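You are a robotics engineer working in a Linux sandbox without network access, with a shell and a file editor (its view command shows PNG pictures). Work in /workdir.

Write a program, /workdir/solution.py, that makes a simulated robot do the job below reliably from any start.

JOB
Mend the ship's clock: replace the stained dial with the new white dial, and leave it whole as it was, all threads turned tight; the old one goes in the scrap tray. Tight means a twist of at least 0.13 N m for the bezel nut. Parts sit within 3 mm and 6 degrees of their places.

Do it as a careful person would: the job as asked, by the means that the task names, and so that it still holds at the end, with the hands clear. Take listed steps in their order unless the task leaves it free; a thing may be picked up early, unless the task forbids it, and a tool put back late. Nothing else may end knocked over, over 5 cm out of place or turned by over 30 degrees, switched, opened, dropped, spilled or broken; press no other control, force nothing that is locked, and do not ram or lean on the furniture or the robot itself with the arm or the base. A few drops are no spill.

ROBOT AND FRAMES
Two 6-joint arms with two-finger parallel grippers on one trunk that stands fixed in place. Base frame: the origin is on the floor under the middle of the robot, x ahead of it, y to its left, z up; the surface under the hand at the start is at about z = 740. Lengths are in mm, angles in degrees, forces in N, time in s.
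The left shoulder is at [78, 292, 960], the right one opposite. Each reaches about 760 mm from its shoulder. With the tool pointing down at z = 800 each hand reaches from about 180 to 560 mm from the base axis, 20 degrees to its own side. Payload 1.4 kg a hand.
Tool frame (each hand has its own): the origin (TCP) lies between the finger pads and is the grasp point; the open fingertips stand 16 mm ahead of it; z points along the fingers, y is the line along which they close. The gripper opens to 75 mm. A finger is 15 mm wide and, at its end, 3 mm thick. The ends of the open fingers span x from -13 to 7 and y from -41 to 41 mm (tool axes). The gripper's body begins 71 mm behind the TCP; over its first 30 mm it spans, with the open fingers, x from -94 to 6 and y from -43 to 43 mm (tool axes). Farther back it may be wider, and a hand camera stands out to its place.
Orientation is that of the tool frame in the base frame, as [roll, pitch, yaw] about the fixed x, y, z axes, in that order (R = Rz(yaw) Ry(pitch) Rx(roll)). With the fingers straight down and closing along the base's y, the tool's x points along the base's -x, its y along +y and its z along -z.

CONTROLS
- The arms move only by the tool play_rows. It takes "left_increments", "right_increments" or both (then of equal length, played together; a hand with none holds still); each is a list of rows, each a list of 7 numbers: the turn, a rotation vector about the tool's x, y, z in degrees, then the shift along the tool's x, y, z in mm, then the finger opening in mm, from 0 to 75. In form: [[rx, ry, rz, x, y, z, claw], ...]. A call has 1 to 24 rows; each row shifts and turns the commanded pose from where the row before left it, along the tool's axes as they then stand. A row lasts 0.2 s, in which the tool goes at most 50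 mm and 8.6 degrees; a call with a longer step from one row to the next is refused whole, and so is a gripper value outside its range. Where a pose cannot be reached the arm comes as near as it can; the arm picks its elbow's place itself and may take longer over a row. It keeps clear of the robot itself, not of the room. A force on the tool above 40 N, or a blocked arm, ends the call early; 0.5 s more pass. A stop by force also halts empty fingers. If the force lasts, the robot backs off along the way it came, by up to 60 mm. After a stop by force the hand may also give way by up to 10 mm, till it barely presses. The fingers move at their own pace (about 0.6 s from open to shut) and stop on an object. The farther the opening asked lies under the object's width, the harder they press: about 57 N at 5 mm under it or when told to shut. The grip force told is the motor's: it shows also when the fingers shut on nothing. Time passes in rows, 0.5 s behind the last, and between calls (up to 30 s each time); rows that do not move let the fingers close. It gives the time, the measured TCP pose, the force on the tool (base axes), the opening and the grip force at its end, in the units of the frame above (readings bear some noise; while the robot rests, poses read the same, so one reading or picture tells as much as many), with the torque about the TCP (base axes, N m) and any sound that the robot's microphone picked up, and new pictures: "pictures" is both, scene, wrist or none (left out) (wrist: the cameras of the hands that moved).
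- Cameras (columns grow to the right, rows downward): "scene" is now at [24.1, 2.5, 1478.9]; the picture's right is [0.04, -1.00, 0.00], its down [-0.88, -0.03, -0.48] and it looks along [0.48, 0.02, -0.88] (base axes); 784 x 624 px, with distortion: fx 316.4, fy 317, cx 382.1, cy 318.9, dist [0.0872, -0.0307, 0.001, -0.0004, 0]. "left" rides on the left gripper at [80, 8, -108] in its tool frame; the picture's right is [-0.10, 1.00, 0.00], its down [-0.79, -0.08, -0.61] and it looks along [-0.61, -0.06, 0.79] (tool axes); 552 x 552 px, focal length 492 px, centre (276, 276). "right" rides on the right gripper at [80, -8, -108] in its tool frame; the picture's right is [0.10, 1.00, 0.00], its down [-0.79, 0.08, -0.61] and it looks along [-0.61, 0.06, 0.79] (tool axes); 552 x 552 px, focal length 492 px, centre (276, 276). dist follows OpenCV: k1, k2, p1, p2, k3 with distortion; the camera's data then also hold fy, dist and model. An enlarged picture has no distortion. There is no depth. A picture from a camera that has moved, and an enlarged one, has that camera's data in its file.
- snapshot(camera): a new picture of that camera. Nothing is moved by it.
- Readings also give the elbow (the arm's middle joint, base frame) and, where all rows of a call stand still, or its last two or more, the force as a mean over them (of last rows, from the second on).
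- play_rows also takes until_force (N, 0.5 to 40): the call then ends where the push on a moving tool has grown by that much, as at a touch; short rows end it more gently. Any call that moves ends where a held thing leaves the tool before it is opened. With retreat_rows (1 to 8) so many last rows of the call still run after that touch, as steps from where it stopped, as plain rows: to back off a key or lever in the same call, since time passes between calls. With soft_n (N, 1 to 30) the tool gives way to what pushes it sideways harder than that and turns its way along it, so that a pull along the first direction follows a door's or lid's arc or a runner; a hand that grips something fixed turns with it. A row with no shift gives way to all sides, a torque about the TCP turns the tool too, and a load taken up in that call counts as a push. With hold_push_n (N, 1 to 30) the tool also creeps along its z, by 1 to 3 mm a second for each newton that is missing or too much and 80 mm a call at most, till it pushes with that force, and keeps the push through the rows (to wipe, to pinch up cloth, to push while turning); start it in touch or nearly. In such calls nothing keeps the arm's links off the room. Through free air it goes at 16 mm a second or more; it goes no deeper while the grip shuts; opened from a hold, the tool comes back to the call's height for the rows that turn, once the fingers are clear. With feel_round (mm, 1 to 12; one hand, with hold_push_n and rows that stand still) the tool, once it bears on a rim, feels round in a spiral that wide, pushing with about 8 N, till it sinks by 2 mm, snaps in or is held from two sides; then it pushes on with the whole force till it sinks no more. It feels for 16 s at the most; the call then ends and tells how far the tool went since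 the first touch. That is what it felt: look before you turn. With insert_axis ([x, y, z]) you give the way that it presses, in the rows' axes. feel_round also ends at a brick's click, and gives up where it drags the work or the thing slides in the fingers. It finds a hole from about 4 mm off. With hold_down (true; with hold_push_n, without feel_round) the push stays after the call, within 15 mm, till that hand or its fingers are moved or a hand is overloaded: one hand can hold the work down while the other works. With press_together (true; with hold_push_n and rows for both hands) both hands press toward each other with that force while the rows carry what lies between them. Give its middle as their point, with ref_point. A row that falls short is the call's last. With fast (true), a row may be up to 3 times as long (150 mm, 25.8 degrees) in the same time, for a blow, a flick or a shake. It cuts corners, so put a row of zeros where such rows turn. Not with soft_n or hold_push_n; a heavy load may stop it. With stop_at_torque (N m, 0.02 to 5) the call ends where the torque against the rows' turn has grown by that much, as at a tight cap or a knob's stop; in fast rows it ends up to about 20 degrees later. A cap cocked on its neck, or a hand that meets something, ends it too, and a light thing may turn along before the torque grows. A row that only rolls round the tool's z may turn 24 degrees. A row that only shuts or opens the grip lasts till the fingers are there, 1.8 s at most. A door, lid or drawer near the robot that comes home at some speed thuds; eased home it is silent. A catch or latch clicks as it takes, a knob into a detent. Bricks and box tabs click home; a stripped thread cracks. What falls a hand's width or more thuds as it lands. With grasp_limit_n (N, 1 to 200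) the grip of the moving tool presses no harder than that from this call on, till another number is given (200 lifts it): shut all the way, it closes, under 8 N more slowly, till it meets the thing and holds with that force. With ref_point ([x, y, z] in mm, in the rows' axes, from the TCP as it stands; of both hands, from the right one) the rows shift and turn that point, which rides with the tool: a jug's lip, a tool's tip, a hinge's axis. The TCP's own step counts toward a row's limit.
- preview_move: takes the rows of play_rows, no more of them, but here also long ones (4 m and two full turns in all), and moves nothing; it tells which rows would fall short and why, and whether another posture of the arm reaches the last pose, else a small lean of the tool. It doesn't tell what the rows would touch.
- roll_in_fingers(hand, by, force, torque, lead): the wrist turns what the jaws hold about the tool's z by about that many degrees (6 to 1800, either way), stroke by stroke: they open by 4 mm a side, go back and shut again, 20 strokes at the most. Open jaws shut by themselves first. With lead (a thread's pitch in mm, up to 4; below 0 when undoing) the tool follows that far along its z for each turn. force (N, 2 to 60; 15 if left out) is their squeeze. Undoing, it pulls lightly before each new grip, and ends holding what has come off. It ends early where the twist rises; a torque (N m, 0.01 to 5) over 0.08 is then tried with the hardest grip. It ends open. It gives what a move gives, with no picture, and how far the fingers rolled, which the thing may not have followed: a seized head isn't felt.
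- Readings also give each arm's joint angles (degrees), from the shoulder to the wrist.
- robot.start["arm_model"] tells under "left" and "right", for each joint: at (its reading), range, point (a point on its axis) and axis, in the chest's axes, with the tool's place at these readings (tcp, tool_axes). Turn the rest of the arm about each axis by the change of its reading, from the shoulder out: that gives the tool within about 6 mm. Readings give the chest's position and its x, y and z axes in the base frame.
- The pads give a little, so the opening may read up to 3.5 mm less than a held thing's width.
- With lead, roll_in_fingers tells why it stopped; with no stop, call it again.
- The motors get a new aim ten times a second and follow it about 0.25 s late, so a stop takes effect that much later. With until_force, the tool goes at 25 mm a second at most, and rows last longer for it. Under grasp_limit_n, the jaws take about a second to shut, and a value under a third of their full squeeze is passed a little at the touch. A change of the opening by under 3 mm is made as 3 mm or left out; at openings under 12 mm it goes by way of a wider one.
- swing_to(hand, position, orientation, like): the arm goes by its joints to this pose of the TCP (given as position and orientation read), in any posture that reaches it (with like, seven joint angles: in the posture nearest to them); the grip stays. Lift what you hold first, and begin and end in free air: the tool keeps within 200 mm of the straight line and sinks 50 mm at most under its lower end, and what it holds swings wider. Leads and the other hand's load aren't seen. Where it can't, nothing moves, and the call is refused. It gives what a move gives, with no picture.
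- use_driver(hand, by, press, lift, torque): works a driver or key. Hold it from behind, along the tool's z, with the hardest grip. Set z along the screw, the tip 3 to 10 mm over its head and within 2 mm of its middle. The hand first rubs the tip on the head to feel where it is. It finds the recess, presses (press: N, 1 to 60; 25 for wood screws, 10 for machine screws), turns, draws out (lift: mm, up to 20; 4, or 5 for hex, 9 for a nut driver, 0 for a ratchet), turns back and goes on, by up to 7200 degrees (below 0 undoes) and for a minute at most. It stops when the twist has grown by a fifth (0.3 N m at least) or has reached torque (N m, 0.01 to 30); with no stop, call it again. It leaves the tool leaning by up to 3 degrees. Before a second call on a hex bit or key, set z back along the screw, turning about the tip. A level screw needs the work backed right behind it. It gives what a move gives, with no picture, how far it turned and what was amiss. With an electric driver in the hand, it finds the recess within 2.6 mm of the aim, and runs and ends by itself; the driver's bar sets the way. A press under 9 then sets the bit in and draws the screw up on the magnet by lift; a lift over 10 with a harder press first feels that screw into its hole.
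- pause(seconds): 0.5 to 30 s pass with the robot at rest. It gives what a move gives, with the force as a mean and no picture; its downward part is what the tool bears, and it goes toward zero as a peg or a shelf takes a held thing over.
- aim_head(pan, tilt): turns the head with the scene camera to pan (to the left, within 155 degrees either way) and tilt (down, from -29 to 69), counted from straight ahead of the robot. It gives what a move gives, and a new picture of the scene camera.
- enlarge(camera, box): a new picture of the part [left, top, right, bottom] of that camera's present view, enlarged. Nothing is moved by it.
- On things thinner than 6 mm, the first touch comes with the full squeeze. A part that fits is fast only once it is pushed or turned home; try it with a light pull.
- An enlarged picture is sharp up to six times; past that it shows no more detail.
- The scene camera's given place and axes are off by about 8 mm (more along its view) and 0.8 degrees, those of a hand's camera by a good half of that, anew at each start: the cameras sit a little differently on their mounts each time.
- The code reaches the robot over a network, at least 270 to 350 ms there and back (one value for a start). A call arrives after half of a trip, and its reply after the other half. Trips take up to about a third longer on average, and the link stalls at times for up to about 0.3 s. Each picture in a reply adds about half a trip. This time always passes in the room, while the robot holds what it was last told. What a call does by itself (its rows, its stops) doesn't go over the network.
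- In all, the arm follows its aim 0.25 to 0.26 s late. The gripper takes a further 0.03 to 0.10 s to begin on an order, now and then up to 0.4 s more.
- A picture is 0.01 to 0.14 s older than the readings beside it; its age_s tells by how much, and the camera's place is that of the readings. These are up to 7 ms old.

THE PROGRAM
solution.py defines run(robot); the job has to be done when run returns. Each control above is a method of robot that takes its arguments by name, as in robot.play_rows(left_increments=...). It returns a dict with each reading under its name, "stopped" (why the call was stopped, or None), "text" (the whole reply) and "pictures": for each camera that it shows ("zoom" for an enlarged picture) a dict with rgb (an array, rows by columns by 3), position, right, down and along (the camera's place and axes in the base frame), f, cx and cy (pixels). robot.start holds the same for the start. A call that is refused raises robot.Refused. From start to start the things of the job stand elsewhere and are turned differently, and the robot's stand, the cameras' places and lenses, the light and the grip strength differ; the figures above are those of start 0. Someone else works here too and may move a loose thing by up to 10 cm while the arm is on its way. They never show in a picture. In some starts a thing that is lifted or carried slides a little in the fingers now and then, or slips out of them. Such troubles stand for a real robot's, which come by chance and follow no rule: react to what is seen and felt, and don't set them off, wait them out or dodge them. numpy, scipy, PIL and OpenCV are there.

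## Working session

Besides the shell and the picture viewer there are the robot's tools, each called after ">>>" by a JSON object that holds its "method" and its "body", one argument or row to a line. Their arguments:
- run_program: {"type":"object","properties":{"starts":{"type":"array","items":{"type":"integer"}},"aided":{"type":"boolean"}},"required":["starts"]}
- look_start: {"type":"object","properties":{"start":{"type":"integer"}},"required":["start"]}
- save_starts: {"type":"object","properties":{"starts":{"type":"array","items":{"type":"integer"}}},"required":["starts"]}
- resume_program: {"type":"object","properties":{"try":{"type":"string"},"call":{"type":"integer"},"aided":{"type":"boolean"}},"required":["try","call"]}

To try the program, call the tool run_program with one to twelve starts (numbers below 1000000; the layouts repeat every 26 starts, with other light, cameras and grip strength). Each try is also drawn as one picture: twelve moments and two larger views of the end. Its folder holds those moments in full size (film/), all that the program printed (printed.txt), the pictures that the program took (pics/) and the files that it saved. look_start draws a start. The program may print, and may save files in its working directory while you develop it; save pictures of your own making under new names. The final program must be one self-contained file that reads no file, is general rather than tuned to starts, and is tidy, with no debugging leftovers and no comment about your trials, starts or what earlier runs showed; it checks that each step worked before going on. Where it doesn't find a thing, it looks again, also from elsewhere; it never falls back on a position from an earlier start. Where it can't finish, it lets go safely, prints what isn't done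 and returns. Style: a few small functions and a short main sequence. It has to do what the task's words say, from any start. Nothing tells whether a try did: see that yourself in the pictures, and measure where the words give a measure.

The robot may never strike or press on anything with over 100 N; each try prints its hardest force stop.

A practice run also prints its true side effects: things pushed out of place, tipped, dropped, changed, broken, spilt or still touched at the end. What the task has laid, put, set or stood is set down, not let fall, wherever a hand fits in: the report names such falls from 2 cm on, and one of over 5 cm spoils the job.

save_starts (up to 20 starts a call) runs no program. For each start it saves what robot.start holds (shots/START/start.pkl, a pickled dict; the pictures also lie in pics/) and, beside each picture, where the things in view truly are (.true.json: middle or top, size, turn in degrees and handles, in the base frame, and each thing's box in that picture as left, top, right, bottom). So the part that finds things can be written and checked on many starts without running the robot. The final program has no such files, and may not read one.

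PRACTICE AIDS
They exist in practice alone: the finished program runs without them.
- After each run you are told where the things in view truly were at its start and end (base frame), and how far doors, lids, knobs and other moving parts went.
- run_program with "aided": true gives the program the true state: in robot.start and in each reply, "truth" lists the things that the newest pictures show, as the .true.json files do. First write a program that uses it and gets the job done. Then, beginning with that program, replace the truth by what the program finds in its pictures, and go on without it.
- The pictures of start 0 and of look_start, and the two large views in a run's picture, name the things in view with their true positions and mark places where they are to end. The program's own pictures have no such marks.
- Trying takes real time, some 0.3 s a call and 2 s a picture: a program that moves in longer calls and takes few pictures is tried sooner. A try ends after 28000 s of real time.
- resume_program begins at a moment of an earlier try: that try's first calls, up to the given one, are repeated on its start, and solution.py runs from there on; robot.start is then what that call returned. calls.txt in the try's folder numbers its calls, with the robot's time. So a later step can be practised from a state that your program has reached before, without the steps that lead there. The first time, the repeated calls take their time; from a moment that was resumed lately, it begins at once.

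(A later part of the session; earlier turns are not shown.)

View /workdir/tmp/a.png

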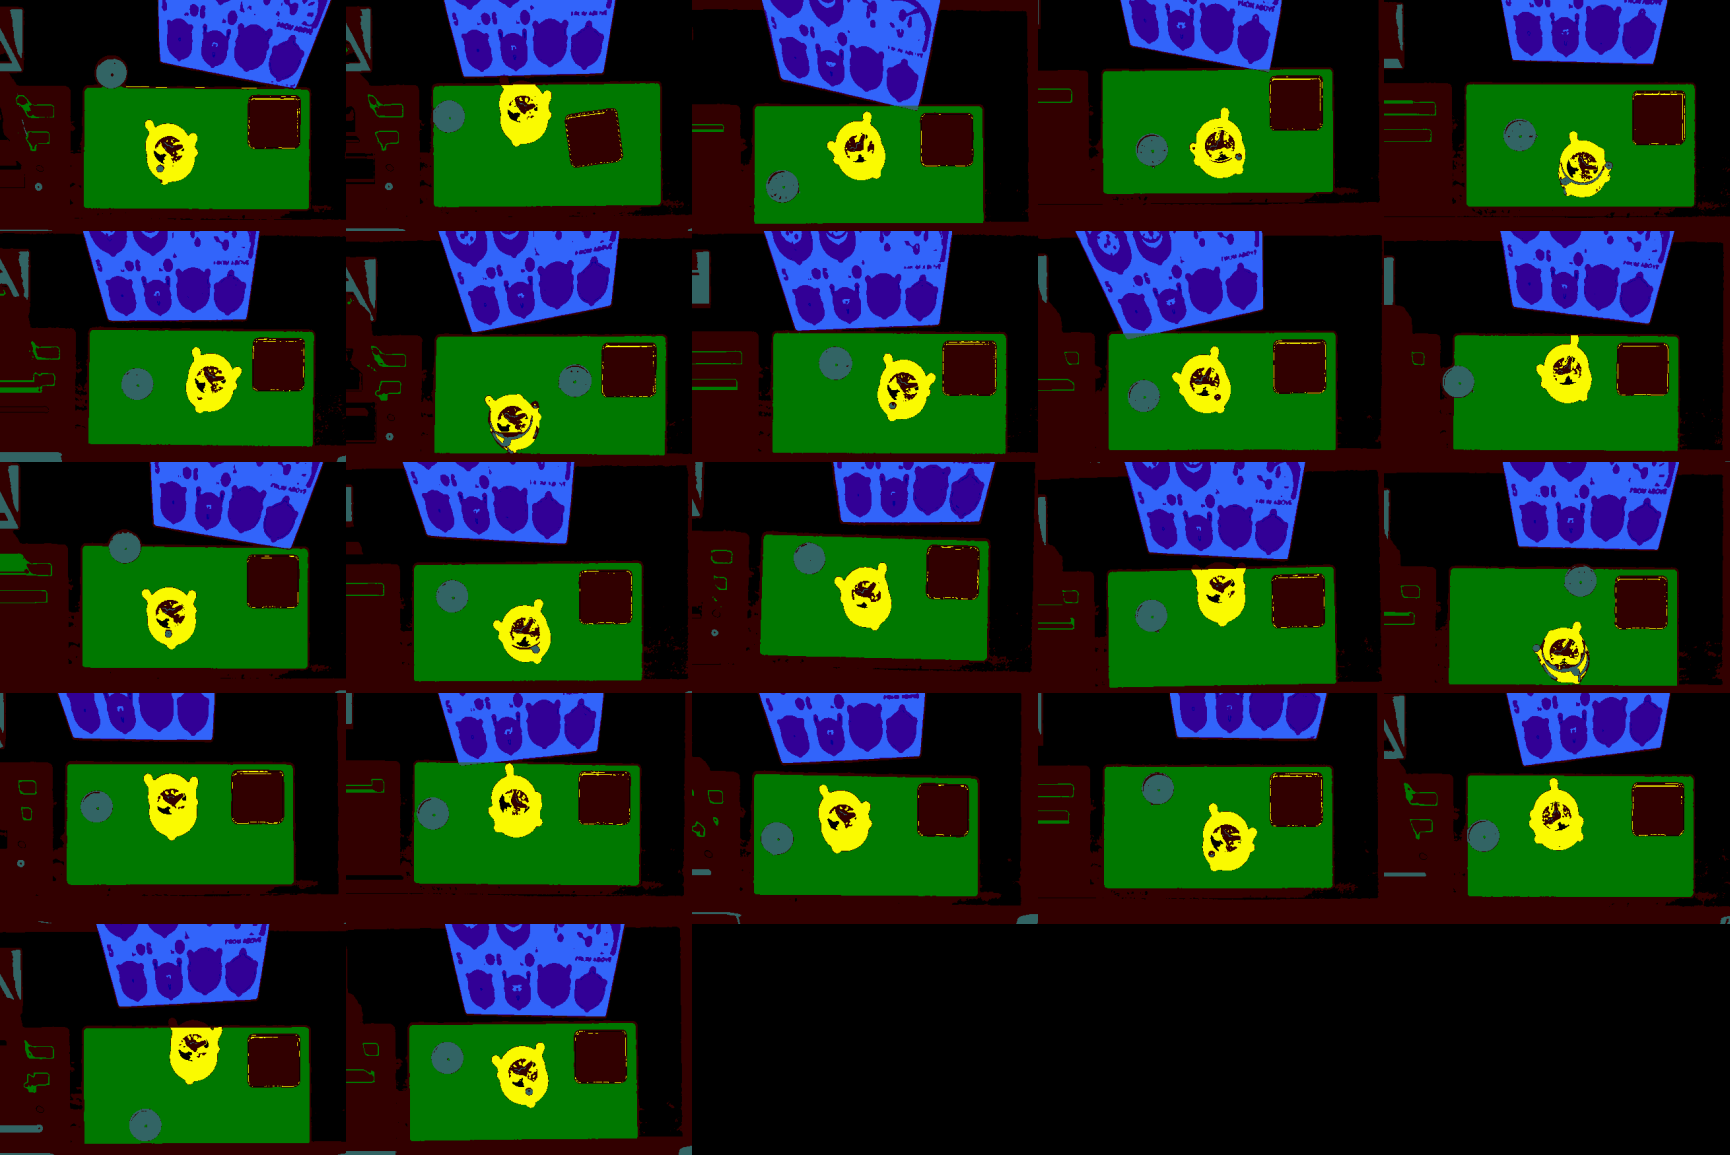

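```bash
cd /workdir && ls && wc -l src/*.py dev/*.py && cat build.sh && cat src/a_geom.py src/b_shapes.py
```

```text
build.sh
dev
lay.py
mont.py
mt.py
ov.py
pics
runs
shots
solution.py
src
start0
tmp
   75 src/a_geom.py
  110 src/b_shapes.py
  127 src/c_vision.py
  202 src/d_arm.py
   63 src/e_table.py
  219 src/f_job.py
   31 dev/base0.py
   28 dev/e1.py
   39 dev/e2.py
   26 dev/e3.py
   12 dev/fing0.py
   21 dev/fing1.py
   51 dev/fing2.py
   11 dev/fingm.py
   49 dev/geo1.py
   34 dev/kin.py
   32 dev/kin1.py
   21 dev/lib.py
   22 dev/offline.py
   28 dev/t1.py
   61 dev/tail.py
  109 dev/vis.py
   21 dev/x0.py
   41 dev/x1.py
 1433 total
#!/bin/bash
cat src/[a-y]_*.py dev/tail.py "$@" > solution.py
"""Mend the ship's clock: take it apart, change the dial and build it up again.

The arms' readings are off by millimetres and degrees, so every part is found by fitting its
outline to a hand camera's picture, and each such fit also corrects the joint angles of that arm.
Poses are 4 x 4 matrices in the base frame; lengths are in mm, angles in degrees.
"""
import cv2
import numpy as np
from numpy.linalg import inv, norm
from scipy.ndimage import maximum_filter1d
from scipy.optimize import lsq_linear
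from scipy.spatial.transform import Rotation

TABLE = 740.0
TIP = 16.0  # the fingertips stand this far ahead of the TCP


class Trouble(Exception):
    """A step has not worked."""


# ---------------------------------------------------------------- poses

def frame(shift=(0, 0, 0), turn=(0, 0, 0)):
    T = np.eye(4)
    T[:3, :3] = cv2.Rodrigues(np.radians(np.array(turn, float)))[0]
    T[:3, 3] = shift
    return T


def unframe(T):
    return np.r_[T[:3, 3], Rotation.from_matrix(T[:3, :3]).as_rotvec(degrees=True)]


def flat(x, y, z, yaw=0):
    return frame((x, y, z), (0, 0, yaw))


def up(height):
    return frame((0, 0, height))


def apply(T, points):
    return np.asarray(points) @ T[:3, :3].T + T[:3, 3]


def bearing(vector):
    return np.degrees(np.arctan2(vector[1], vector[0]))


def yaw_of(T):
    return bearing(T[:3, 0])


def tilt_of(T):
    return np.degrees(np.arccos(np.clip(T[2, 2], -1, 1)))


def wrap(angle):
    return (angle + 180) % 360 - 180


def polar(radius, angle):
    return radius * np.array([np.cos(np.radians(angle)), np.sin(np.radians(angle))])


def tips_at(point, heading, lean=0):
    """The tool pose with the fingertips at point, the camera facing heading and the fingers leaning that way."""
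    return flat(*point, heading) @ frame(turn=(0, 180 - lean, 0)) @ up(-TIP)


def heading_of(tool):
    return bearing(tool[:3, 1]) - 90


# ---------------------------------------------------------------- the parts' shapes

def ring(x, y, radius, z, start=0, sweep=360):
    """Edge points (place and direction) on a level circle."""
    count = int(max(24, 2.5 * radius) * sweep / 360 + 1)
    cos, sin = polar(1, start + sweep * (np.arange(count) + 0.5) / count)
    return np.c_[x + radius * cos, y + radius * sin, np.full(count, z), -sin, cos, 0 * cos]


def path(*corners, gap=2.0):
    """Edge points on straight lines from corner to corner."""
    pieces = []
    for a, b in zip(np.array(corners, float), np.array(corners[1:], float)):
        count = int(norm(b - a) / gap + 1)
        pieces.append(np.c_[a + np.outer((np.arange(count) + 0.5) / count, b - a), np.tile((b - a) / norm(b - a), (count, 1))])
    return np.vstack(pieces)


class Shape:
    """Edges, upright cylinders (x, y, radius, low, high) whose sides show, and tubes (with a bore) that hide edges."""

    def __init__(self, edges, sides=(), tubes=()):
        self.edges, self.sides, self.tubes = np.vstack(edges), list(sides), list(tubes)
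        self.middle = self.edges[:, :3].mean(0)

    def __add__(self, other):
        return Shape([self.edges, other.edges], self.sides + other.sides, self.tubes + other.tubes)

    def placed(self, T):
        def shifted(x, y, radius, low, high, *bore):
            x, y, z = apply(T, (x, y, 0))
            return (x, y, radius, low + z, high + z, *bore)
        edges = np.c_[apply(T, self.edges[:, :3]), self.edges[:, 3:] @ T[:3, :3].T]
        return Shape([edges], [shifted(*s) for s in self.sides], [shifted(*t) for t in self.tubes])

    def behind(self, other):
        return Shape([self.edges], self.sides, self.tubes + other.tubes)

    def holds(self, points, margin):
        """Which points lie in the tubes, widened by margin."""
        inside = np.zeros(points.shape[:-1], bool)
        for x, y, radius, low, high, bore in self.tubes:
            off = (points[..., 0] - x) ** 2 + (points[..., 1] - y) ** 2
            inside |= ((off < (radius + margin) ** 2) & (off >= (bore and max(0, bore - margin)) ** 2)
                       & (points[..., 2] > low - 0.01) & (points[..., 2] < high - 0.3))
        return inside

    def seen(self, T):
        """The edge points that a camera sees, if T is the shape's pose in its frame."""
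        eye, edges = inv(T)[:3, 3], [self.edges]
        for x, y, radius, low, high in self.sides:
            away = eye[:2] - (x, y)
            for sign in (-1, 1):
                foot = polar(radius, bearing(away) + sign * np.degrees(np.arccos(min(1, radius / norm(away))))) + (x, y)
                edges.append(path((*foot, low), (*foot, high), gap=np.clip((high - low) / 8, 0.7, 3)))
        edges = np.vstack(edges)
        rays = eye - edges[:, :3]
        rays = edges[:, None, :3] + (rays / norm(rays, axis=1)[:, None])[:, None] * np.r_[0:16:0.8, 16:110:2.5][:, None]
        return edges[~self.holds(rays, -0.3).any(1)]


def fingers(opening):
    """The outline of both fingers in the tool frame."""
    one = np.vstack([path((6.85, 2.26, 16.1), (6.7, 7.4, -11.55), (6.5, 16.55, -32.85)),
                     path((4.7, 0.13, 15.7), (-4.4, 0.18, 15.7), (-16.7, 0.14, 1.95), (-26.4, 0.72, -9)),
                     path((5.96, 0.08, 15.5), (6.4, 2.3, 16.07), gap=0.6)]) + [0, opening / 2, 0, 0, 0, 0]
    return Shape([one, one * [1, -1, 1, 1, -1, 1]])


FINGER_HULLS = (np.array([(6.4, 0, 16), (6.9, 2.3, 16.1), (-4.4, 0, 16), (6.7, 7.4, -11.5), (8, 0, -11.5), (-27, 0, -9)]),
                np.array([(6.7, 7.4, -11.5), (8, 0, -11.5), (-27, 0, -9), (6.5, 34, -70), (10, 0, -70), (-72, 0, -70)]))
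PALM = np.array([(6, -70, -58), (6, 70, -58), (6, -70, -110), (6, 70, -110)])



def hand_points(opening):
    """Points all over the fingers, the body, the camera and its line of sight, in the tool frame."""
    points = [(x, side * (opening / 2 + y), TIP - h) for h in range(0, 110, 5) for x in np.arange(7, -8 - 0.9 * h, -6)
              for y in (0, 2.5 + 0.3 * h) for side in (-1, 1)]
    points += [(x, y, -80) for x in range(20, 111, 15) for y in (-30, 0, 30)]
    return np.array(points + [(80 * k, 0, TIP - 124 * k) for k in np.arange(0.2, 1, 0.05)])


def clock_hand(height, bore, *blade):
    """A hand along x: its hub, and a blade with these corners (length, half width)."""
    outline = [path(*[(x, side * y, 1.2) for x, y in blade], gap=0.8) for side in (-1, 1)]
    return Shape([ring(0, 0, 5.9, height), ring(0, 0, bore, height), *outline], [(0, 0, 6, 1, height)], [(0, 0, 6, 0, height, 0)])


# The clock's frame: origin on the table under the arbor, y towards XII. A part's origin is under its middle.
POST_ANGLES = (30, 150, 270)
POSTS = [polar(71, a) for a in POST_ANGLES]
CASE = Shape([ring(0, 0, 70.2, 3.8, a + 10, 100) for a in POST_ANGLES]
             + [ring(*p, 11.1, 3.8, a - 80, 160) for p, a in zip(POSTS, POST_ANGLES)]
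             + [ring(0, 82.7, 10, 3.8, -30, 240), ring(0, 82.7, 5, 3.8)],
             [(0, 0, 60, 10, 43)] + [(*p, 4.05, 8, 68) for p in POSTS],
             [(0, 0, 69.3, 0, 3.5, 0), (0, 0, 59.8, 0, 44, 0), (0, 82.7, 9.5, 0, 3.5, 5.5)]
             + [tube for p in POSTS for tube in ((*p, 4.1, 0, 70, 0), (*p, 2.4, 70, 86, 0))])
DIAL = Shape([ring(0, 0, 48, 11.3), ring(0, 0, 44.9, 10.8), ring(0, 0, 5.25, 1.5)], [],
             [(0, 0, 48, 0, 11, 45), (0, 0, 48, 0, 1.5, 5.3)])
HOUR = clock_hand(9, 3.6, (6, 1.3), (14, 1.3), (17.5, 4), (20, 3.8), (29, 0))
MINUTE = clock_hand(8, 2.3, (6, 1.3), (25, 1.8), (40, 0))
BEZEL = Shape([ring(0, 0, 59.9, 30.7), ring(0, 0, 53.4, 30.8), ring(0, 0, 60.05, 1.2)]
              + [ring(*p, 9, 31.7, a - 90, 180) for p, a in zip(POSTS, POST_ANGLES)], [(0, 0, 60, 2, 30)],
              [(0, 0, 59.8, 0, 30.7, 53.5)] + [(*(k * p), 8.5, 26, 31.5, 0) for p in POSTS for k in (0.88, 1)])
NUT = Shape([ring(0, 0, 9.9, 12.7), ring(0, 0, 2.4, 13)], [], [(0, 0, 9.7, 0, 12.5, 0)])
TRAY = Shape([path((-60, y, 16), (60, y, 16)) for y in (69.5, 74.5)], [], [(x, 72, 5, 0, 16, 0) for x in range(-72, 72, 9)])
TRAY = sum((TRAY.placed(flat(0, 0, 0, a)) for a in (90, 180, 270)), TRAY)
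```

```bash
cd /workdir && cat src/c_vision.py src/d_arm.py
```

```text
# ---------------------------------------------------------------- fitting outlines to pictures

class View:
    """A picture, its colour gradients and the pixels that no finger covers."""

    def __init__(self, picture):
        self.rgb, self.f = picture['rgb'], picture['f']
        self.centre = np.array([picture['cx'], picture['cy']]) - 0.5
        self.camera = frame(picture['position'])
        axes = np.array([picture[k] for k in ('right', 'down', 'along')]).T
        self.camera[:3, :3] = Rotation.from_matrix(axes).as_matrix()
        r, g, b = cv2.split(np.log(cv2.GaussianBlur(self.rgb.astype(np.float32), (0, 0), 0.8) + 20))
        self.colour = np.dstack([(r + g + b) / 3, 2 * (r - g), 0.75 * (r + g - 2 * b)])
        self.gx = cv2.Sobel(self.colour, cv2.CV_32F, 1, 0) / 8
        self.gy = cv2.Sobel(self.colour, cv2.CV_32F, 0, 1) / 8
        self.free = np.ones(self.rgb.shape[:2], np.uint8)

    def pixels(self, points):
        return points[..., :2] / np.maximum(points[..., 2:], 1) * self.f + self.centre

    def cover(self, points, margin):
        """Mark the hull of these points (camera frame) as hidden."""
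        hull = cv2.convexHull(np.clip(self.pixels(points), -8000, 8000).round().astype(np.int32))
        cv2.fillConvexPoly(self.free, hull, 0)
        cv2.polylines(self.free, [hull], True, 0, 2 * margin + 1)

    def shows(self, uv):
        height, width = self.free.shape
        col, row = np.clip(uv, 0, [width - 1, height - 1]).astype(int).T
        return (uv > 3).all(1) & (uv < [width - 4, height - 4]).all(1) & (self.free[row, col] > 0)

    def project(self, T, edges):
        """The pixels of edge points, and the edges' normals in the picture."""
        points = apply(T, edges[:, :3])
        uv = self.pixels(points)
        along = self.pixels(points + 0.1 * edges[:, 3:] @ T[:3, :3].T) - uv
        return uv, along[:, ::-1] * [-1, 1] / (norm(along, axis=1)[:, None] + 1e-9)

    def match(self, uv, normals, reach):
        """How far along each normal the best edge lies, and how clear it is."""
        steps = np.arange(-2 * reach, 2 * reach + 1) / 2
        slope = 0
        for side in (-1.5, 0, 1.5):
            at = (uv + side * normals[:, ::-1] * [1, -1])[:, None] + normals[:, None] * steps[:, None]
            gx, gy = (cv2.remap(g, at.astype(np.float32), None, cv2.INTER_LINEAR) for g in (self.gx, self.gy))
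            slope = slope + (gx * normals[:, None, :1] + gy * normals[:, None, 1:]) / 3
        g = norm(slope, axis=2)
        peak = np.pad((g[:, 1:-1] >= g[:, 2:]) & (g[:, 1:-1] > g[:, :-2]), ((0, 0), (1, 1)))
        k = np.argmax(peak * g / (g + 0.08) * np.exp(-0.5 * (steps / (0.6 * reach)) ** 2), 1).clip(1, len(steps) - 2)
        i = np.arange(len(k))
        a, b, c = g[i, k - 1], g[i, k], g[i, k + 1]
        offset = steps[k] + 0.25 * np.clip((a - c) / np.minimum(a - 2 * b + c, -1e-6), -1, 1)
        return offset, peak[i, k] * b ** 2 / (b ** 2 + 0.03 ** 2)


def search(view, shape, guesses, span):
    """Slide each guessed pose (camera frame) over the picture by up to span mm; returns them, best first."""
    depth = apply(guesses[0], shape.middle)[2]
    span = span * view.f / depth
    step = int(np.clip(span / 25 + 1.5, 2, 5))
    total = np.sqrt((view.gx ** 2 + view.gy ** 2).sum(2)) + 1e-6
    maps = []
    for cos, sin in polar(1, np.arange(8) * 22.5).T.astype(np.float32):
        g = norm(view.gx * cos + view.gy * sin, axis=2)
        m = cv2.dilate((g / total) ** 6 * g / (g + 0.04), np.ones((2 * step - 1,) * 2))
        maps.append(np.pad(np.where(view.free, cv2.GaussianBlur(m, (0, 0), 0.6 * step), 0.3), 1, constant_values=0.3))
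    maps, shifts, found = np.array(maps, np.float32), np.arange(-int(span / step), span / step + 0.1).astype(int) * step, []
    for T in guesses:
        edges = shape.seen(T)
        uv, normals = view.project(T, edges[::len(edges) // 400 + 1])
        way = np.round(bearing(normals.T) / 22.5).astype(int) % 8
        cols, rows = (np.clip(uv[:, [k]].round().astype(int) + 1 + shifts, 0, maps.shape[2 - k] - 1) for k in (0, 1))
        score = maps[way[:, None, None], rows[:, :, None], cols[:, None, :]].mean(0)
        row, col = np.unravel_index(score.argmax(), score.shape)
        found.append((score.max(), frame(np.array([shifts[col], shifts[row], 0]) * depth / view.f) @ T))
    return [T for _, T in sorted(found, key=lambda item: -item[0])]


def fit(view, shape, pose, sigma, T):
    """From T on, find the x (0 give or take sigma) for which pose(x) lays the shape on the picture's edges.

    Returns the share of the visible outline that has an edge under it, and x.
    """
    x, prior = np.zeros(len(sigma)), np.diag(np.array(sigma, float) ** -2)
    for reach in (0, 0, 8, 6, 4, 3, 2, 2):
        edges = shape.seen(T)
        edges = edges[view.shows(view.project(T, edges)[0])]
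        if len(edges) < 12:
            return 0.0, x
        uv, normals = view.project(T, edges)
        offset, weight = view.match(uv, normals, reach) if reach else (0, np.ones(len(uv)))
        here, *moved = (((view.pixels(apply(pose(x + d), edges[:, :3])) - uv) * normals).sum(1)
                        for d in np.vstack([0 * x, 1e-3 * np.eye(len(x))]))
        J, step = (np.array(moved) - here).T / 1e-3, 0 * x
        for _ in range(6):
            miss = offset - here - J @ step
            w = weight / (1 + (miss / (0.2 * reach + 0.2)) ** 2) ** 2 / 3 if reach else weight
            step = np.linalg.solve(J.T @ (J * w[:, None]) + prior, J.T @ (w * (offset - here)) - prior @ x)
        x = x + step
        T = pose(x)
    return float(np.mean(weight * (abs(miss) < 1.3))), x


def locate(view, shape, pose, sigma, span, variants=((),), tries=1):
    """Search and fit. Each variant is an x to begin the search with; the best few are fitted."""
    guesses = [pose(np.pad(np.array(x, float), (0, len(sigma) - len(x)))) for x in variants]
    return max((fit(view, shape, pose, sigma, T) for T in search(view, shape, guesses, span)[:tries]),
               key=lambda result: result[0])


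def dial_turn(view, T, widest):
    """By how much, up to widest, the dial's numerals and ticks are turned from its pose T (camera frame)."""
    angles = np.arange(1440) / 4

    def ink(radii):
        uv = view.pixels(apply(T, np.array([np.c_[polar(r, angles).T, 0 * angles + 1.5] for r in radii])))
        light = cv2.remap(view.colour[..., 0], uv.astype(np.float32), None, cv2.INTER_LINEAR).mean(0)
        dark = (maximum_filter1d(light, 90, mode='wrap') - light) * (shown := view.shows(uv.reshape(-1, 2)).reshape(len(radii), -1).all(0))
        return (dark - dark.sum() / max(1, shown.sum())) * shown

    widths = np.array([2.2, 4.4, 6.5, 8.7, 4, 6.2, 8.3, 10.5, 6.2, 4, 6.2, 8.3])
    numerals = (abs(wrap(angles[:, None] - 60 + 30 * np.arange(12))) < 0.8 * widths).any(1)
    turns, dark = np.arange(-widest, widest, 0.25), ink(np.arange(29, 37))
    turn = turns[np.argmax([np.roll(numerals, int(4 * t)) @ dark for t in turns])]
    return turn + np.angle(ink(np.arange(41.3, 43.3, 0.5)) @ np.exp(60j * np.radians(angles - turn)), deg=True) / 60


# ---------------------------------------------------------------- an arm

JOINTS = [0, 1, 3, 4, 5, 6]
PLAY = 0.15  # the first joint trails its motor by up to this angle
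SAFE = TABLE + 140  # with the fingertips this high, they and their load clear everything
SHELF = (168, 868)  # the robot keeps its hands out of the space behind this x and under this z
BULK = np.array([(x, y, z) for y in (-46, 46) for x, z in [(7, 16), (7, -90), *np.linspace((-7, 0), (-94, -71), 15), (-7, 16)]]
                + [(90, 0, -75), (115, 0, -100)])


class Arm:
    """One arm, moved in true poses: its readings are corrected by joint offsets that come from pictures."""

    def __init__(self, robot, side):
        self.robot, self.side = robot, side
        model, chest = robot.start['arm_model'][side], frame(robot.start['chest position'])
        chest[:3, :3] = np.array(robot.start['chest axes']).T
        self.zero, self.limits = np.array(model['at'])[JOINTS], np.array(model['range'])[JOINTS]
        self.pivots = apply(chest, model['point'])[JOINTS]
        self.axes = np.array([chest[:3, :3] @ model['axis'][j] / norm(model['axis'][j]) for j in JOINTS])
        self.tool = chest @ frame(model['tcp'], Rotation.from_matrix(np.array(model['tool_axes']).T).as_rotvec(degrees=True))
        self.base = self.pivots[0, :2]
        self.offset, self.way, self.lag, self.q, self.claw = np.zeros(6), np.zeros(6), 0.0, self.zero, 75.0
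        self.note(robot.start)
        self.aim, self.rows = self.read, []
        self.lens = View(robot.start['pictures'][side])
        self.mount = inv(self.read) @ self.lens.camera

    def forward(self, q):
        return self.chain(q)[0]

    def chain(self, q, point=(0, 0, 0)):
        """The tool's pose, and how a degree of each joint shifts a point in its frame (mm) and turns it (quarter degrees)."""
        T, axes, pivots = np.eye(4), [], []
        for axis, pivot, angle in zip(self.axes, self.pivots, q - self.zero):
            axes.append(T[:3, :3] @ axis)
            pivots.append(apply(T, pivot))
            step = frame(turn=axis * angle)
            step[:3, 3] = pivot - step[:3, :3] @ pivot
            T = T @ step
        T = T @ self.tool
        return T, np.vstack([np.radians(np.cross(axes, apply(T, point) - pivots)).T, 4 * np.array(axes).T])

    def outward(self, point):
        return bearing(point[:2] - self.base)

    def inverse(self, T, q=None):
        """The joint angles for a pose, and how far they miss it."""
        if q is None:
            q = np.array([self.outward(T[:, 3]) * self.axes[0, 2], 35, 85, 55, 90, 0])
            q[5] = wrap(heading_of(T) - heading_of(self.forward(q))) * np.sign(self.axes[5, 2])
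        for _ in range(20):
            now, J = self.chain(q)
            miss = np.r_[T[:3, 3] - now[:3, 3], 4 * unframe(T @ inv(now))[3:]]
            if norm(miss) < 0.01:
                break
            step = np.linalg.solve(J.T @ J + 0.01 * np.eye(6), J.T @ miss)
            q = q + step * min(1, 15 / abs(step).max())
        return q, norm(miss)

    def room(self, T):
        """What is left at this pose, in degrees to a joint's end or mm to the robot's shelf; below 0 it is out of reach."""
        if norm(T[:2, 3] - self.base) > 640:
            return -99
        q, miss = self.inverse(T)
        q = q - self.offset
        shelf = (apply(self.forward(q), BULK)[:, [0, 2]] - SHELF).max(1).min()
        return -miss if miss > 0.5 else min((q - self.limits[:, 0]).min(), (self.limits[:, 1] - q).min(), q[2] - 28, shelf)

    def note(self, reply):
        self.reply, self.width = reply, reply[self.side + '_width']
        turn = Rotation.from_euler('xyz', reply[self.side + '_orientation'], degrees=True)
        self.read = frame(reply[self.side + '_position'], turn.as_rotvec(degrees=True))
        q = self.inverse(self.read, np.array(reply[self.side + '_joint angles'])[JOINTS])[0]
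        self.lag, self.q = np.clip(self.lag + self.q[0] - q[0], -PLAY, PLAY), q

    def pose(self, change=0):
        return self.forward(self.q + self.offset + [self.lag, 0, 0, 0, 0, 0] + change)

    def aimed(self):
        return self.inverse(self.aim, self.q)[0]

    def queue(self, q1, shares, straight=True):
        """Add rows from the present aim to these joint angles, one for each share of the way."""
        q0, a, b = self.aimed(), self.aim[:3, 3], self.forward(q1)[:3, 3]
        for share in shares:
            T = self.forward(q0 + (q1 - q0) * share)
            if straight:
                T[:3, 3] = a + (b - a) * share
            step = unframe(inv(self.aim) @ T).tolist()
            self.rows.append([*step[3:], *step[:3], float(self.claw)])
            self.aim = T
        self.way = np.where(abs(q1 - q0) > 0.04, np.sign(q1 - q0), self.way)

    def toward(self, T, speed=40.0, turn=8.0, straight=True):
        """Add rows to a true pose, of at most speed mm and turn degrees each."""
        q0, q1 = self.aimed(), self.inverse(T)[0] - self.offset
        poses = [self.forward(q0 + (q1 - q0) * k / 4) for k in range(5)]
        steps = np.array([unframe(inv(a) @ b) for a, b in zip(poses, poses[1:])])
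        count = int(4 * max(norm(steps[:, :3], axis=1).max() / speed, norm(steps[:, 3:], axis=1).max() / turn)) + 1
        self.queue(q1, np.arange(1, count + 1) / count, straight)

    def wait(self, count=1, claw=None):
        self.claw = self.claw if claw is None else claw
        self.rows += [[0, 0, 0, 0, 0, 0, float(self.claw)]] * count

    def play(self, **options):
        """Play the rows that have been added; tells whether they all ran."""
        rows, self.rows = self.rows, []
        for first in range(0, len(rows), 24):
            self.note(self.robot.play_rows(**{self.side + '_increments': rows[first:first + 24]}, **options))
            if self.reply['stopped'] or 'out of reach' in self.reply['text']:
                self.aim = self.read
                return False
        return True

    def go(self, **options):
        if not self.play(**options):
            raise Trouble(self.reply['stopped'] or 'a pose was out of reach')

    def move(self, T, speed=25.0):
        self.toward(T, speed)
        self.wait()
        self.go()

    def aloft(self, T):
        """T raised to the safe height, and drawn in as far as the arm's reach asks."""
        T = up(max(0, SAFE - apply(T, (0, 0, TIP))[2])) @ T
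        inward = flat(*polar(-8, self.outward(T[:, 3])), 0)
        return next((far for far in (np.linalg.matrix_power(inward, k) @ T for k in range(16)) if self.room(far) > 2), T)

    def travel(self, T):
        """Up, across and down to T."""
        self.toward(self.aloft(self.forward(self.aimed() + self.offset)), 30)
        self.toward(self.aloft(T), straight=False)
        self.move(T, 30)

    def ease(self, T, point=(0, 0, TIP)):
        """A short, slow step that brings a point of the tool to its place at T.

        Friction would swallow the order of a big joint that turns back, so these only go on as they last went.
        """
        now, J = self.pose(), self.chain(self.q + self.offset, point)[1]
        miss = np.r_[apply(T, point) - apply(now, point), 4 * unframe(T @ inv(now))[3:]]
        weight = np.array([5, 5, 1, 0.4, 0.4, 0.6])
        way = self.way * [1, 1, 1, 1, 0, 0] * (norm(miss[:2]) < 5)
        bounds = np.where(way > 0, 0, -np.inf), np.where(way < 0, 0, np.inf)
        step = lsq_linear(J * weight[:, None], miss * weight, bounds, 'bvls').x
        self.queue(self.aimed() + step, np.sin(np.radians([18, 36, 54, 72, 90])))
        self.go()

    def grip(self, claw, **options):
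        self.wait(2, claw)
        self.go(**options)
        return self.width

    def look(self, point=None, size=0):
        """A new picture; with a point, an enlarged one of size mm around it."""
        if point is None:
            view = View(self.robot.snapshot(camera=self.side)['pictures'][self.side])
        else:
            point, full = apply(inv(self.pose() @ self.mount), point), len(self.lens.rgb)
            side = int(np.clip(size * self.lens.f / point[2], full / 5, full))
            left, top = np.clip(self.lens.pixels(point) - side / 2, 0, full - side).astype(int).tolist()
            view = View(self.robot.enlarge(camera=self.side, box=[left, top, left + side, top + side])['pictures']['zoom'])
        margin = int(2 + 2 * view.f / self.lens.f)
        for sign in (-1, 1):
            for hull in FINGER_HULLS:
                view.cover(apply(inv(self.mount), (hull + [0, self.width / 2, 0]) * [1, sign, 1]), margin)
        view.cover(apply(inv(self.mount), PALM), margin)
        return view

    def find_mount(self):
        """Measure how the camera sits on the hand from the outline of the fingers."""
        view = View(self.robot.snapshot(camera=self.side)['pictures'][self.side])
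        given = inv(view.camera) @ self.read
        quality, x = locate(view, fingers(self.width), lambda x: frame(x[:3], x[3:]) @ given, [6, 6, 8, 0.4, 0.4, 0.4], 12,
                            [(0, 0, z) for z in range(-16, 17, 4)], 2)
        self.mount = inv(frame(x[:3], x[3:]) @ given)
        return quality

    def sight(self, view, shape, place, loose=(0.3, 0.2), drift=0.3, span=6, variants=((),), tries=1):
        """Fit a thing that lies level near place (give or take loose: mm, degrees), and the joint offsets with it."""
        def moved(x):
            return place @ flat(x[1], x[2], 0, x[0])
        quality, x = locate(view, shape, lambda x: inv(self.pose(x[3:]) @ self.mount) @ moved(x),
                            [loose[1], loose[0], loose[0]] + [drift] * 6, span, variants, tries)
        if quality < 0.6:
            return None
        self.offset = self.offset + x[3:]
        return moved(x)

    def find(self, view, shape, guess, loose, span, turns=(0,)):
        """Fit a thing near guess, give or take loose: mm sideways, mm in height, degrees of tilt and degrees of turn."""
        def moved(x):
            return guess @ flat(*x[1:4], x[0]) @ frame(turn=(*x[4:], 0))
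        eye = inv(self.pose() @ self.mount)
        quality, x = locate(view, shape, lambda x: eye @ moved(x), np.array(loose)[[3, 0, 0, 1, 2, 2]], span,
                            [(turn,) for turn in turns], min(3, len(turns)))
        return moved(x) if quality > 0.6 else None
```

```bash
cd /workdir && cat src/e_table.py src/f_job.py
```

```text
# ---------------------------------------------------------------- the table, as the scene camera sees it

CELL = 2.0
PLAN = np.stack(np.meshgrid(np.arange(150, 850, CELL), np.arange(-450, 600, CELL), TABLE, indexing='ij'), -1)[:, :, 0]
WOOD, WHITE, RED = (0.8, 0.38), (0.34, -0.1), (1.65, 0.42)  # tints, counted from the mat's


def near(pose, radius):
    return norm(PLAN[..., :2] - pose[:2, 3], axis=2) < radius


def margin_of(mask):
    return CELL * cv2.distanceTransform(np.pad(mask, 1).astype(np.uint8), cv2.DIST_L2, 5)[1:-1, 1:-1]


def blobs(mask):
    """The convex hull, as a mask, of each patch of a mask; the largest first."""
    outlines = cv2.findContours(mask.astype(np.uint8), cv2.RETR_EXTERNAL, cv2.CHAIN_APPROX_SIMPLE)[0]
    for hull in sorted(map(cv2.convexHull, outlines), key=cv2.contourArea, reverse=True)[:30]:
        yield cv2.fillConvexPoly(np.zeros(mask.shape, np.uint8), hull, 1) > 0


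class Survey:
    """A plan of the table's colours."""

    def __init__(self, robot):
        self.view = View(robot.enlarge(camera='scene', box=[162, 160, 622, 500])['pictures']['zoom'])
        self.eye = inv(self.view.camera)
        uv = self.view.pixels(apply(self.eye, PLAN)).astype(np.float32)
        colour = cv2.remap(self.view.colour, uv, None, cv2.INTER_LINEAR, borderMode=cv2.BORDER_REPLICATE)
        tint = colour - np.median(colour[colour[..., 1] < np.percentile(colour[..., 1], 10) + 0.15], 0)
        self.mat, wood, self.red, grey = (norm(tint[..., 1:] - shade, axis=2) < width
                                          for shade, width in (((0, 0), 0.19), (WOOD, 0.17), (RED, 0.6), (WHITE, 0.15)))
        self.white, self.things = grey & (tint[..., 0] > 0), ~self.mat & ~wood
        self.area = next(blobs(self.mat))
        self.brass = self.area & (tint[..., 2] > 0.2) & ~self.red & ~wood
        leaflets = [blob for blob in blobs(self.white & ~self.area) if blob.sum() * CELL ** 2 > 15000]
        self.leaflets = sum(leaflets, np.zeros_like(self.mat))
        self.slope = TABLE + 3 * (margin_of(self.leaflets) - margin_of(~self.leaflets) + 10)

    def disc(self, mask, radius, clear):
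        """The place on the table where a mask best fills a disc, and leaves a band empty from clear on."""
        off = CELL * np.hypot(*np.ogrid[-70:71, -70:71])
        inner, band = off < radius, (off > clear) & (off < clear + 15)
        score = cv2.filter2D(mask.astype(np.float32), -1, inner / inner.sum() - band / band.sum(), borderType=cv2.BORDER_CONSTANT)
        if score.max() < 0.25:
            raise Trouble('a thing is not in sight')
        return flat(*PLAN[score > 0.97 * score.max()].mean(0))

    def find(self, shape, guess, turns, span):
        def moved(x):
            return guess @ flat(x[1], x[2], 0, x[0])
        return moved(locate(self.view, shape, lambda x: self.eye @ moved(x), [200, 50, 50], span, [(t,) for t in turns], 3)[1])

    def blueness(self, points):
        col, row = self.view.pixels(apply(self.eye, points)).round().astype(int).T
        return -self.view.colour[row, col, 2].mean()

    def hits_leaflet(self, points):
        cells = np.clip((points[:, :2] - PLAN[0, 0, :2]) / CELL, 0, np.array(self.mat.shape) - 1).astype(int)
        return (self.slope[tuple(cells.T)] > points[:, 2]).any()


# ---------------------------------------------------------------- the parts

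class Part:
    """A loose thing. Its pose is None while it sits at home in the clock."""

    def __init__(self, name, shape, size, home=None, rise=0, width=0, grips=()):
        self.name, self.shape, self.size, self.home, self.pose = name, shape, size, home, None
        self.rise = rise  # this far over its home it meets the studs or the arbor
        self.width, self.opening = width, width + 11
        self.places = grips  # for the fingertips: x, y, z, heading
        self.arm = self.held = None

    def grips(self, lean):
        return [tips_at((x, y, z + lean / 12), heading, lean) for x, y, z, heading in self.places]


def make_parts():
    by_rim = [(*polar(46.5, a), 3.5, a + side) for a in range(0, 360, 10) if abs(a - 90) > 15 for side in (-90, 90)]
    by_wall = [(*polar(56.7, a + side * off), 26, a + side * (off + 90)) for a in POST_ANGLES for side in (-1, 1) for off in (30, 45)]
    by_hub, by_knurl = [(0, 0, 2.5, a) for a in (0, 180)], [(0, 0, 3.5, a) for a in range(0, 360, 20)]
    return ([Part(name, DIAL, 52, up(44), 19, 3, by_rim) for name in ('stained dial', 'white dial')]
            + [Part('hour hand', HOUR, 30, flat(0, 0, 47, 145), 16, 12, by_hub),
               Part('minute hand', MINUTE, 41, flat(0, 0, 56, 30), 7, 12, by_hub),
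               Part('bezel', BEZEL, 80, up(44), 16, 6.5, by_wall)]
            + [Part('bezel nut', NUT, 10, flat(*post, 76), 10, 19, by_knurl) for post in POSTS])


PITCH = 0.8
LEANS = (0, 8, 16, 24, 32)


class Bench:
    """The clock, its parts and the tray, and the ways to handle them."""

    def __init__(self, robot):
        self.robot, self.arms = robot, [Arm(robot, side) for side in ('left', 'right')]
        self.parts, self.tray = make_parts(), Part('scrap tray', TRAY, 105)
        self.old, self.new, self.hour, self.minute, self.bezel, *self.nuts = self.parts
        self.clock = self.table = None

    # ------------------------------------------------------------ knowing where things are

    def pose(self, part):
        return self.clock @ part.home if part.pose is None else part.pose

    def outline(self):
        return sum((part.shape.placed(part.home) for part in self.parts if part.pose is None), CASE)

    def loose(self, but=None):
        return [part for part in (*self.parts, self.tray) if part.pose is not None and part is not but]

    def retire(self, but=None):
        """Take the arms out of the way."""
        for arm in self.arms:
            rest = tips_at((280, 370 * np.sign(arm.base[1]), 975), 0)
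            if arm is not but and norm(arm.pose()[:3, 3] - rest[:3, 3]) > 40:
                arm.travel(rest)

    def survey(self):
        self.retire()
        self.table = Survey(self.robot)
        return self.table

    def begin(self):
        """Find the things, and fit each arm to the clock."""
        self.retire()
        self.robot.aim_head(pan=0, tilt=55)
        table = self.survey()
        self.tray.pose = table.find(TRAY, table.disc(table.red, 65, 110), range(0, 90, 10), 20)
        self.new.pose = table.find(DIAL, table.disc(table.white & ~table.leaflets, 40, 56), [0], 15)
        clock = table.find(self.outline(), table.disc(table.brass, 80, 120), range(0, 120, 8), 45)
        blades = np.vstack([apply(hand.home, np.linspace((8, 0, 1), (28, 0, 1))) for hand in (self.hour, self.minute)])
        self.clock = max((clock @ flat(0, 0, 0, a) for a in (0, 120, 240)), key=lambda T: table.blueness(apply(T, blades)))
        for arm, loose in zip(sorted(self.arms, key=lambda arm: norm(arm.base - clock[:2, 3])), ((8, 2), (0.5, 0.3))):
            self.meet(arm, loose)

    def meet(self, arm, loose):
        self.retire(arm)
        out, wrist = arm.outward(self.clock[:, 3]), [(0,) * 6 + (i, j, k) for i in (-3, 0, 3) for j in (-3, 0, 3) for k in (-3, 3)]
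        for turn in (0, 30, -30):
            arm.claw = 75
            arm.travel(arm.aloft(tips_at((*(self.clock[:2, 3] - polar(60, out + turn)), SAFE), out + turn, 5)))
            if arm.find_mount() > 0.8:
                clock = arm.sight(arm.look(), self.outline(), self.clock, loose, 2, 45, wrist, 4)
                if clock is not None:
                    self.clock = clock
                    return
        raise Trouble('the clock is not where the scene camera saw it')

    def watch(self, arm, view=None, load=None):
        """Look at the clock, past what the arm carries."""
        view, shape = view or arm.look(), self.outline()
        if load:
            shape = shape.behind(load.shape.placed(inv(self.clock) @ arm.pose() @ load.held))
        clock = arm.sight(view, shape, self.clock)
        if clock is None:
            clock = arm.sight(view, shape, self.clock, (20, 20), 0.3, 30, [(a,) for a in range(-25, 26, 5)], 3)
        if clock is None:
            raise Trouble('the clock is not in its place')
        self.clock = clock

    def spy(self, arm, part, span):
        """Look at a thing that lies on the table."""
        view = arm.look(apply(part.pose, part.shape.middle), 2.2 * (part.size + span))
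        turns = {HOUR: range(-180, 180, 15), MINUTE: range(-180, 180, 10), BEZEL: range(-60, 60, 8), TRAY: range(-45, 45, 8)}
        pose = arm.find(view, part.shape, part.pose, (span, 0.1 + part.size / 25, 0.5, 60), span, turns.get(part.shape, [0]) if span > 10 else [0])
        if pose is None:
            raise Trouble(f'the {part.name} is not in its place')
        if part is self.new:
            pose = pose @ flat(0, 0, 0, dial_turn(view, inv(arm.pose() @ arm.mount) @ pose, 180 if span > 10 else 10))
        part.pose = pose

    def inspect(self, part):
        """Look at how a part sits in the fingers; returns the picture."""
        arm = part.arm
        guess = arm.pose() @ part.held
        view = arm.look(apply(guess, part.shape.middle), 2 * part.size + 25)
        pose = arm.find(view, part.shape, guess, (2, 1, 4, 4) if part.size > 45 else (2, 0.5, 1, 4), 6)
        if pose is None or abs(arm.width - part.width) > 3:
            raise Trouble(f'the {part.name} is not in the fingers')
        if part is self.new:
            pose = pose @ flat(0, 0, 0, dial_turn(view, inv(arm.pose() @ arm.mount) @ pose, 20))
        part.held, part.pose = inv(arm.pose()) @ pose, pose
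        return view

    # ------------------------------------------------------------ planning

    def allows(self, arm, part, tool, spare):
        """Whether the arm can bring its hand to this pose from above, with something to spare."""
        points = apply(tool, hand_points(part.opening))
        others = [other.shape.placed(self.pose(other)) for other in (*self.parts, self.tray) if other is not part]
        return (not sum(others, CASE.placed(self.clock)).holds(points, 1.5 + spare / 4).any() and not self.table.hits_leaflet(points)
                and min(arm.room(tool), arm.room(up(part.rise + 20) @ tool)) > spare)

    def plan(self, part, goals, arms=None, leans=LEANS):
        """An arm, a grip and one of goals(arm, grip), such that it can take the part from where it is to there."""
        start = self.pose(part)
        for spare in (12, 3):
            for lean in leans:
                options = [(arm, grip) for arm in arms or self.arms for grip in part.grips(lean)]
                for arm, grip in sorted(options, key=lambda option: strain(option[0], start @ option[1])):
                    if self.allows(arm, part, start @ grip, spare):
                        for goal in goals(arm, grip):
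                            if self.allows(arm, part, goal @ grip, spare):
                                return arm, grip, goal
        return None

    def spots(self, part, close_to):
        """Goals on the free mat."""
        free = self.table.mat & self.table.area & (PLAN[..., 0] > 185) & ~near(self.clock, 95)
        for other in self.loose(part):
            free &= ~near(other.pose, other.size + (15 if other is self.new else 0))
        room, places = margin_of(free)[::8, ::8], PLAN[::8, ::8]
        fits = room > part.size + 14
        places, costs = places[fits], norm(places[fits][:, :2] - close_to[:2], axis=1) + (room[fits] if part.size < 45 else 0)

        def goals(arm, grip):
            reach = norm(places[:, :2] - arm.base, axis=1)
            for place in places[np.argsort(costs + 5 * np.maximum(0, abs(reach - 360) - 80))[:60:4]]:
                yield from turned(flat(*place), arm, grip, (0, 45, -45))
        return goals

    # ------------------------------------------------------------ handling

    def take(self, arm, part, grip):
        """Close the fingers on a part."""
        self.retire(arm)
        arm.claw = part.opening
        arm.travel(up(part.rise + 20) @ self.pose(part) @ grip)
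        for span, heights in ((25, (14,)), (5, (6, 0))):
            self.watch(arm) if part.pose is None else self.spy(arm, part, span)
            for height in heights:
                arm.ease(up(height) @ self.pose(part) @ grip)
        before = self.pose(part)
        if abs(arm.grip(0) - part.width) > 3:
            raise Trouble(f'the fingers have missed the {part.name}')
        part.arm, part.held = arm, inv(arm.pose()) @ before
        part.held[1, 3] = inv(grip)[1, 3]

    def lift(self, part):
        arm, part.pose = part.arm, self.pose(part)
        arm.move(up(part.rise + 15) @ arm.pose(), 5)
        self.inspect(part)

    def release(self, part):
        """Take the pressure off, open and rise."""
        arm = part.arm
        part.pose = arm.pose() @ part.held
        arm.toward(up(-1) @ arm.pose())
        arm.wait(2)
        arm.grip(part.opening)
        part.arm = None
        arm.move(up(20) @ arm.pose(), 8)

    def lay(self, part, goal):
        """Set a part down at goal."""
        arm = part.arm
        arm.travel(up(25) @ goal @ inv(part.held))
        self.inspect(part)
        if part is self.old and norm(goal[:2, 3] - self.tray.pose[:2, 3]) < 30:
            before = self.tray.pose
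            self.spy(arm, self.tray, 30)
            goal = frame(self.tray.pose[:3, 3] - before[:3, 3]) @ goal
        arm.ease(up(6) @ goal @ inv(part.held), part.held[:3, 3])
        arm.move(up(-7) @ goal @ inv(part.held), 3)
        self.release(part)
        self.spy(arm, part, 8)


def strain(arm, tool):
    """How awkward a pose is for an arm."""
    return abs(wrap(heading_of(tool) - arm.outward(tool[:, 3]))) + max(0, norm(tool[:2, 3] - arm.base) - 400)


def turned(place, arm, grip, rolls):
    """The poses at a place in which a grip faces outward from the arm, give or take each of rolls."""
    return [flat(*place[:3, 3], arm.outward(place[:, 3]) + roll - heading_of(grip)) for roll in rolls]
```

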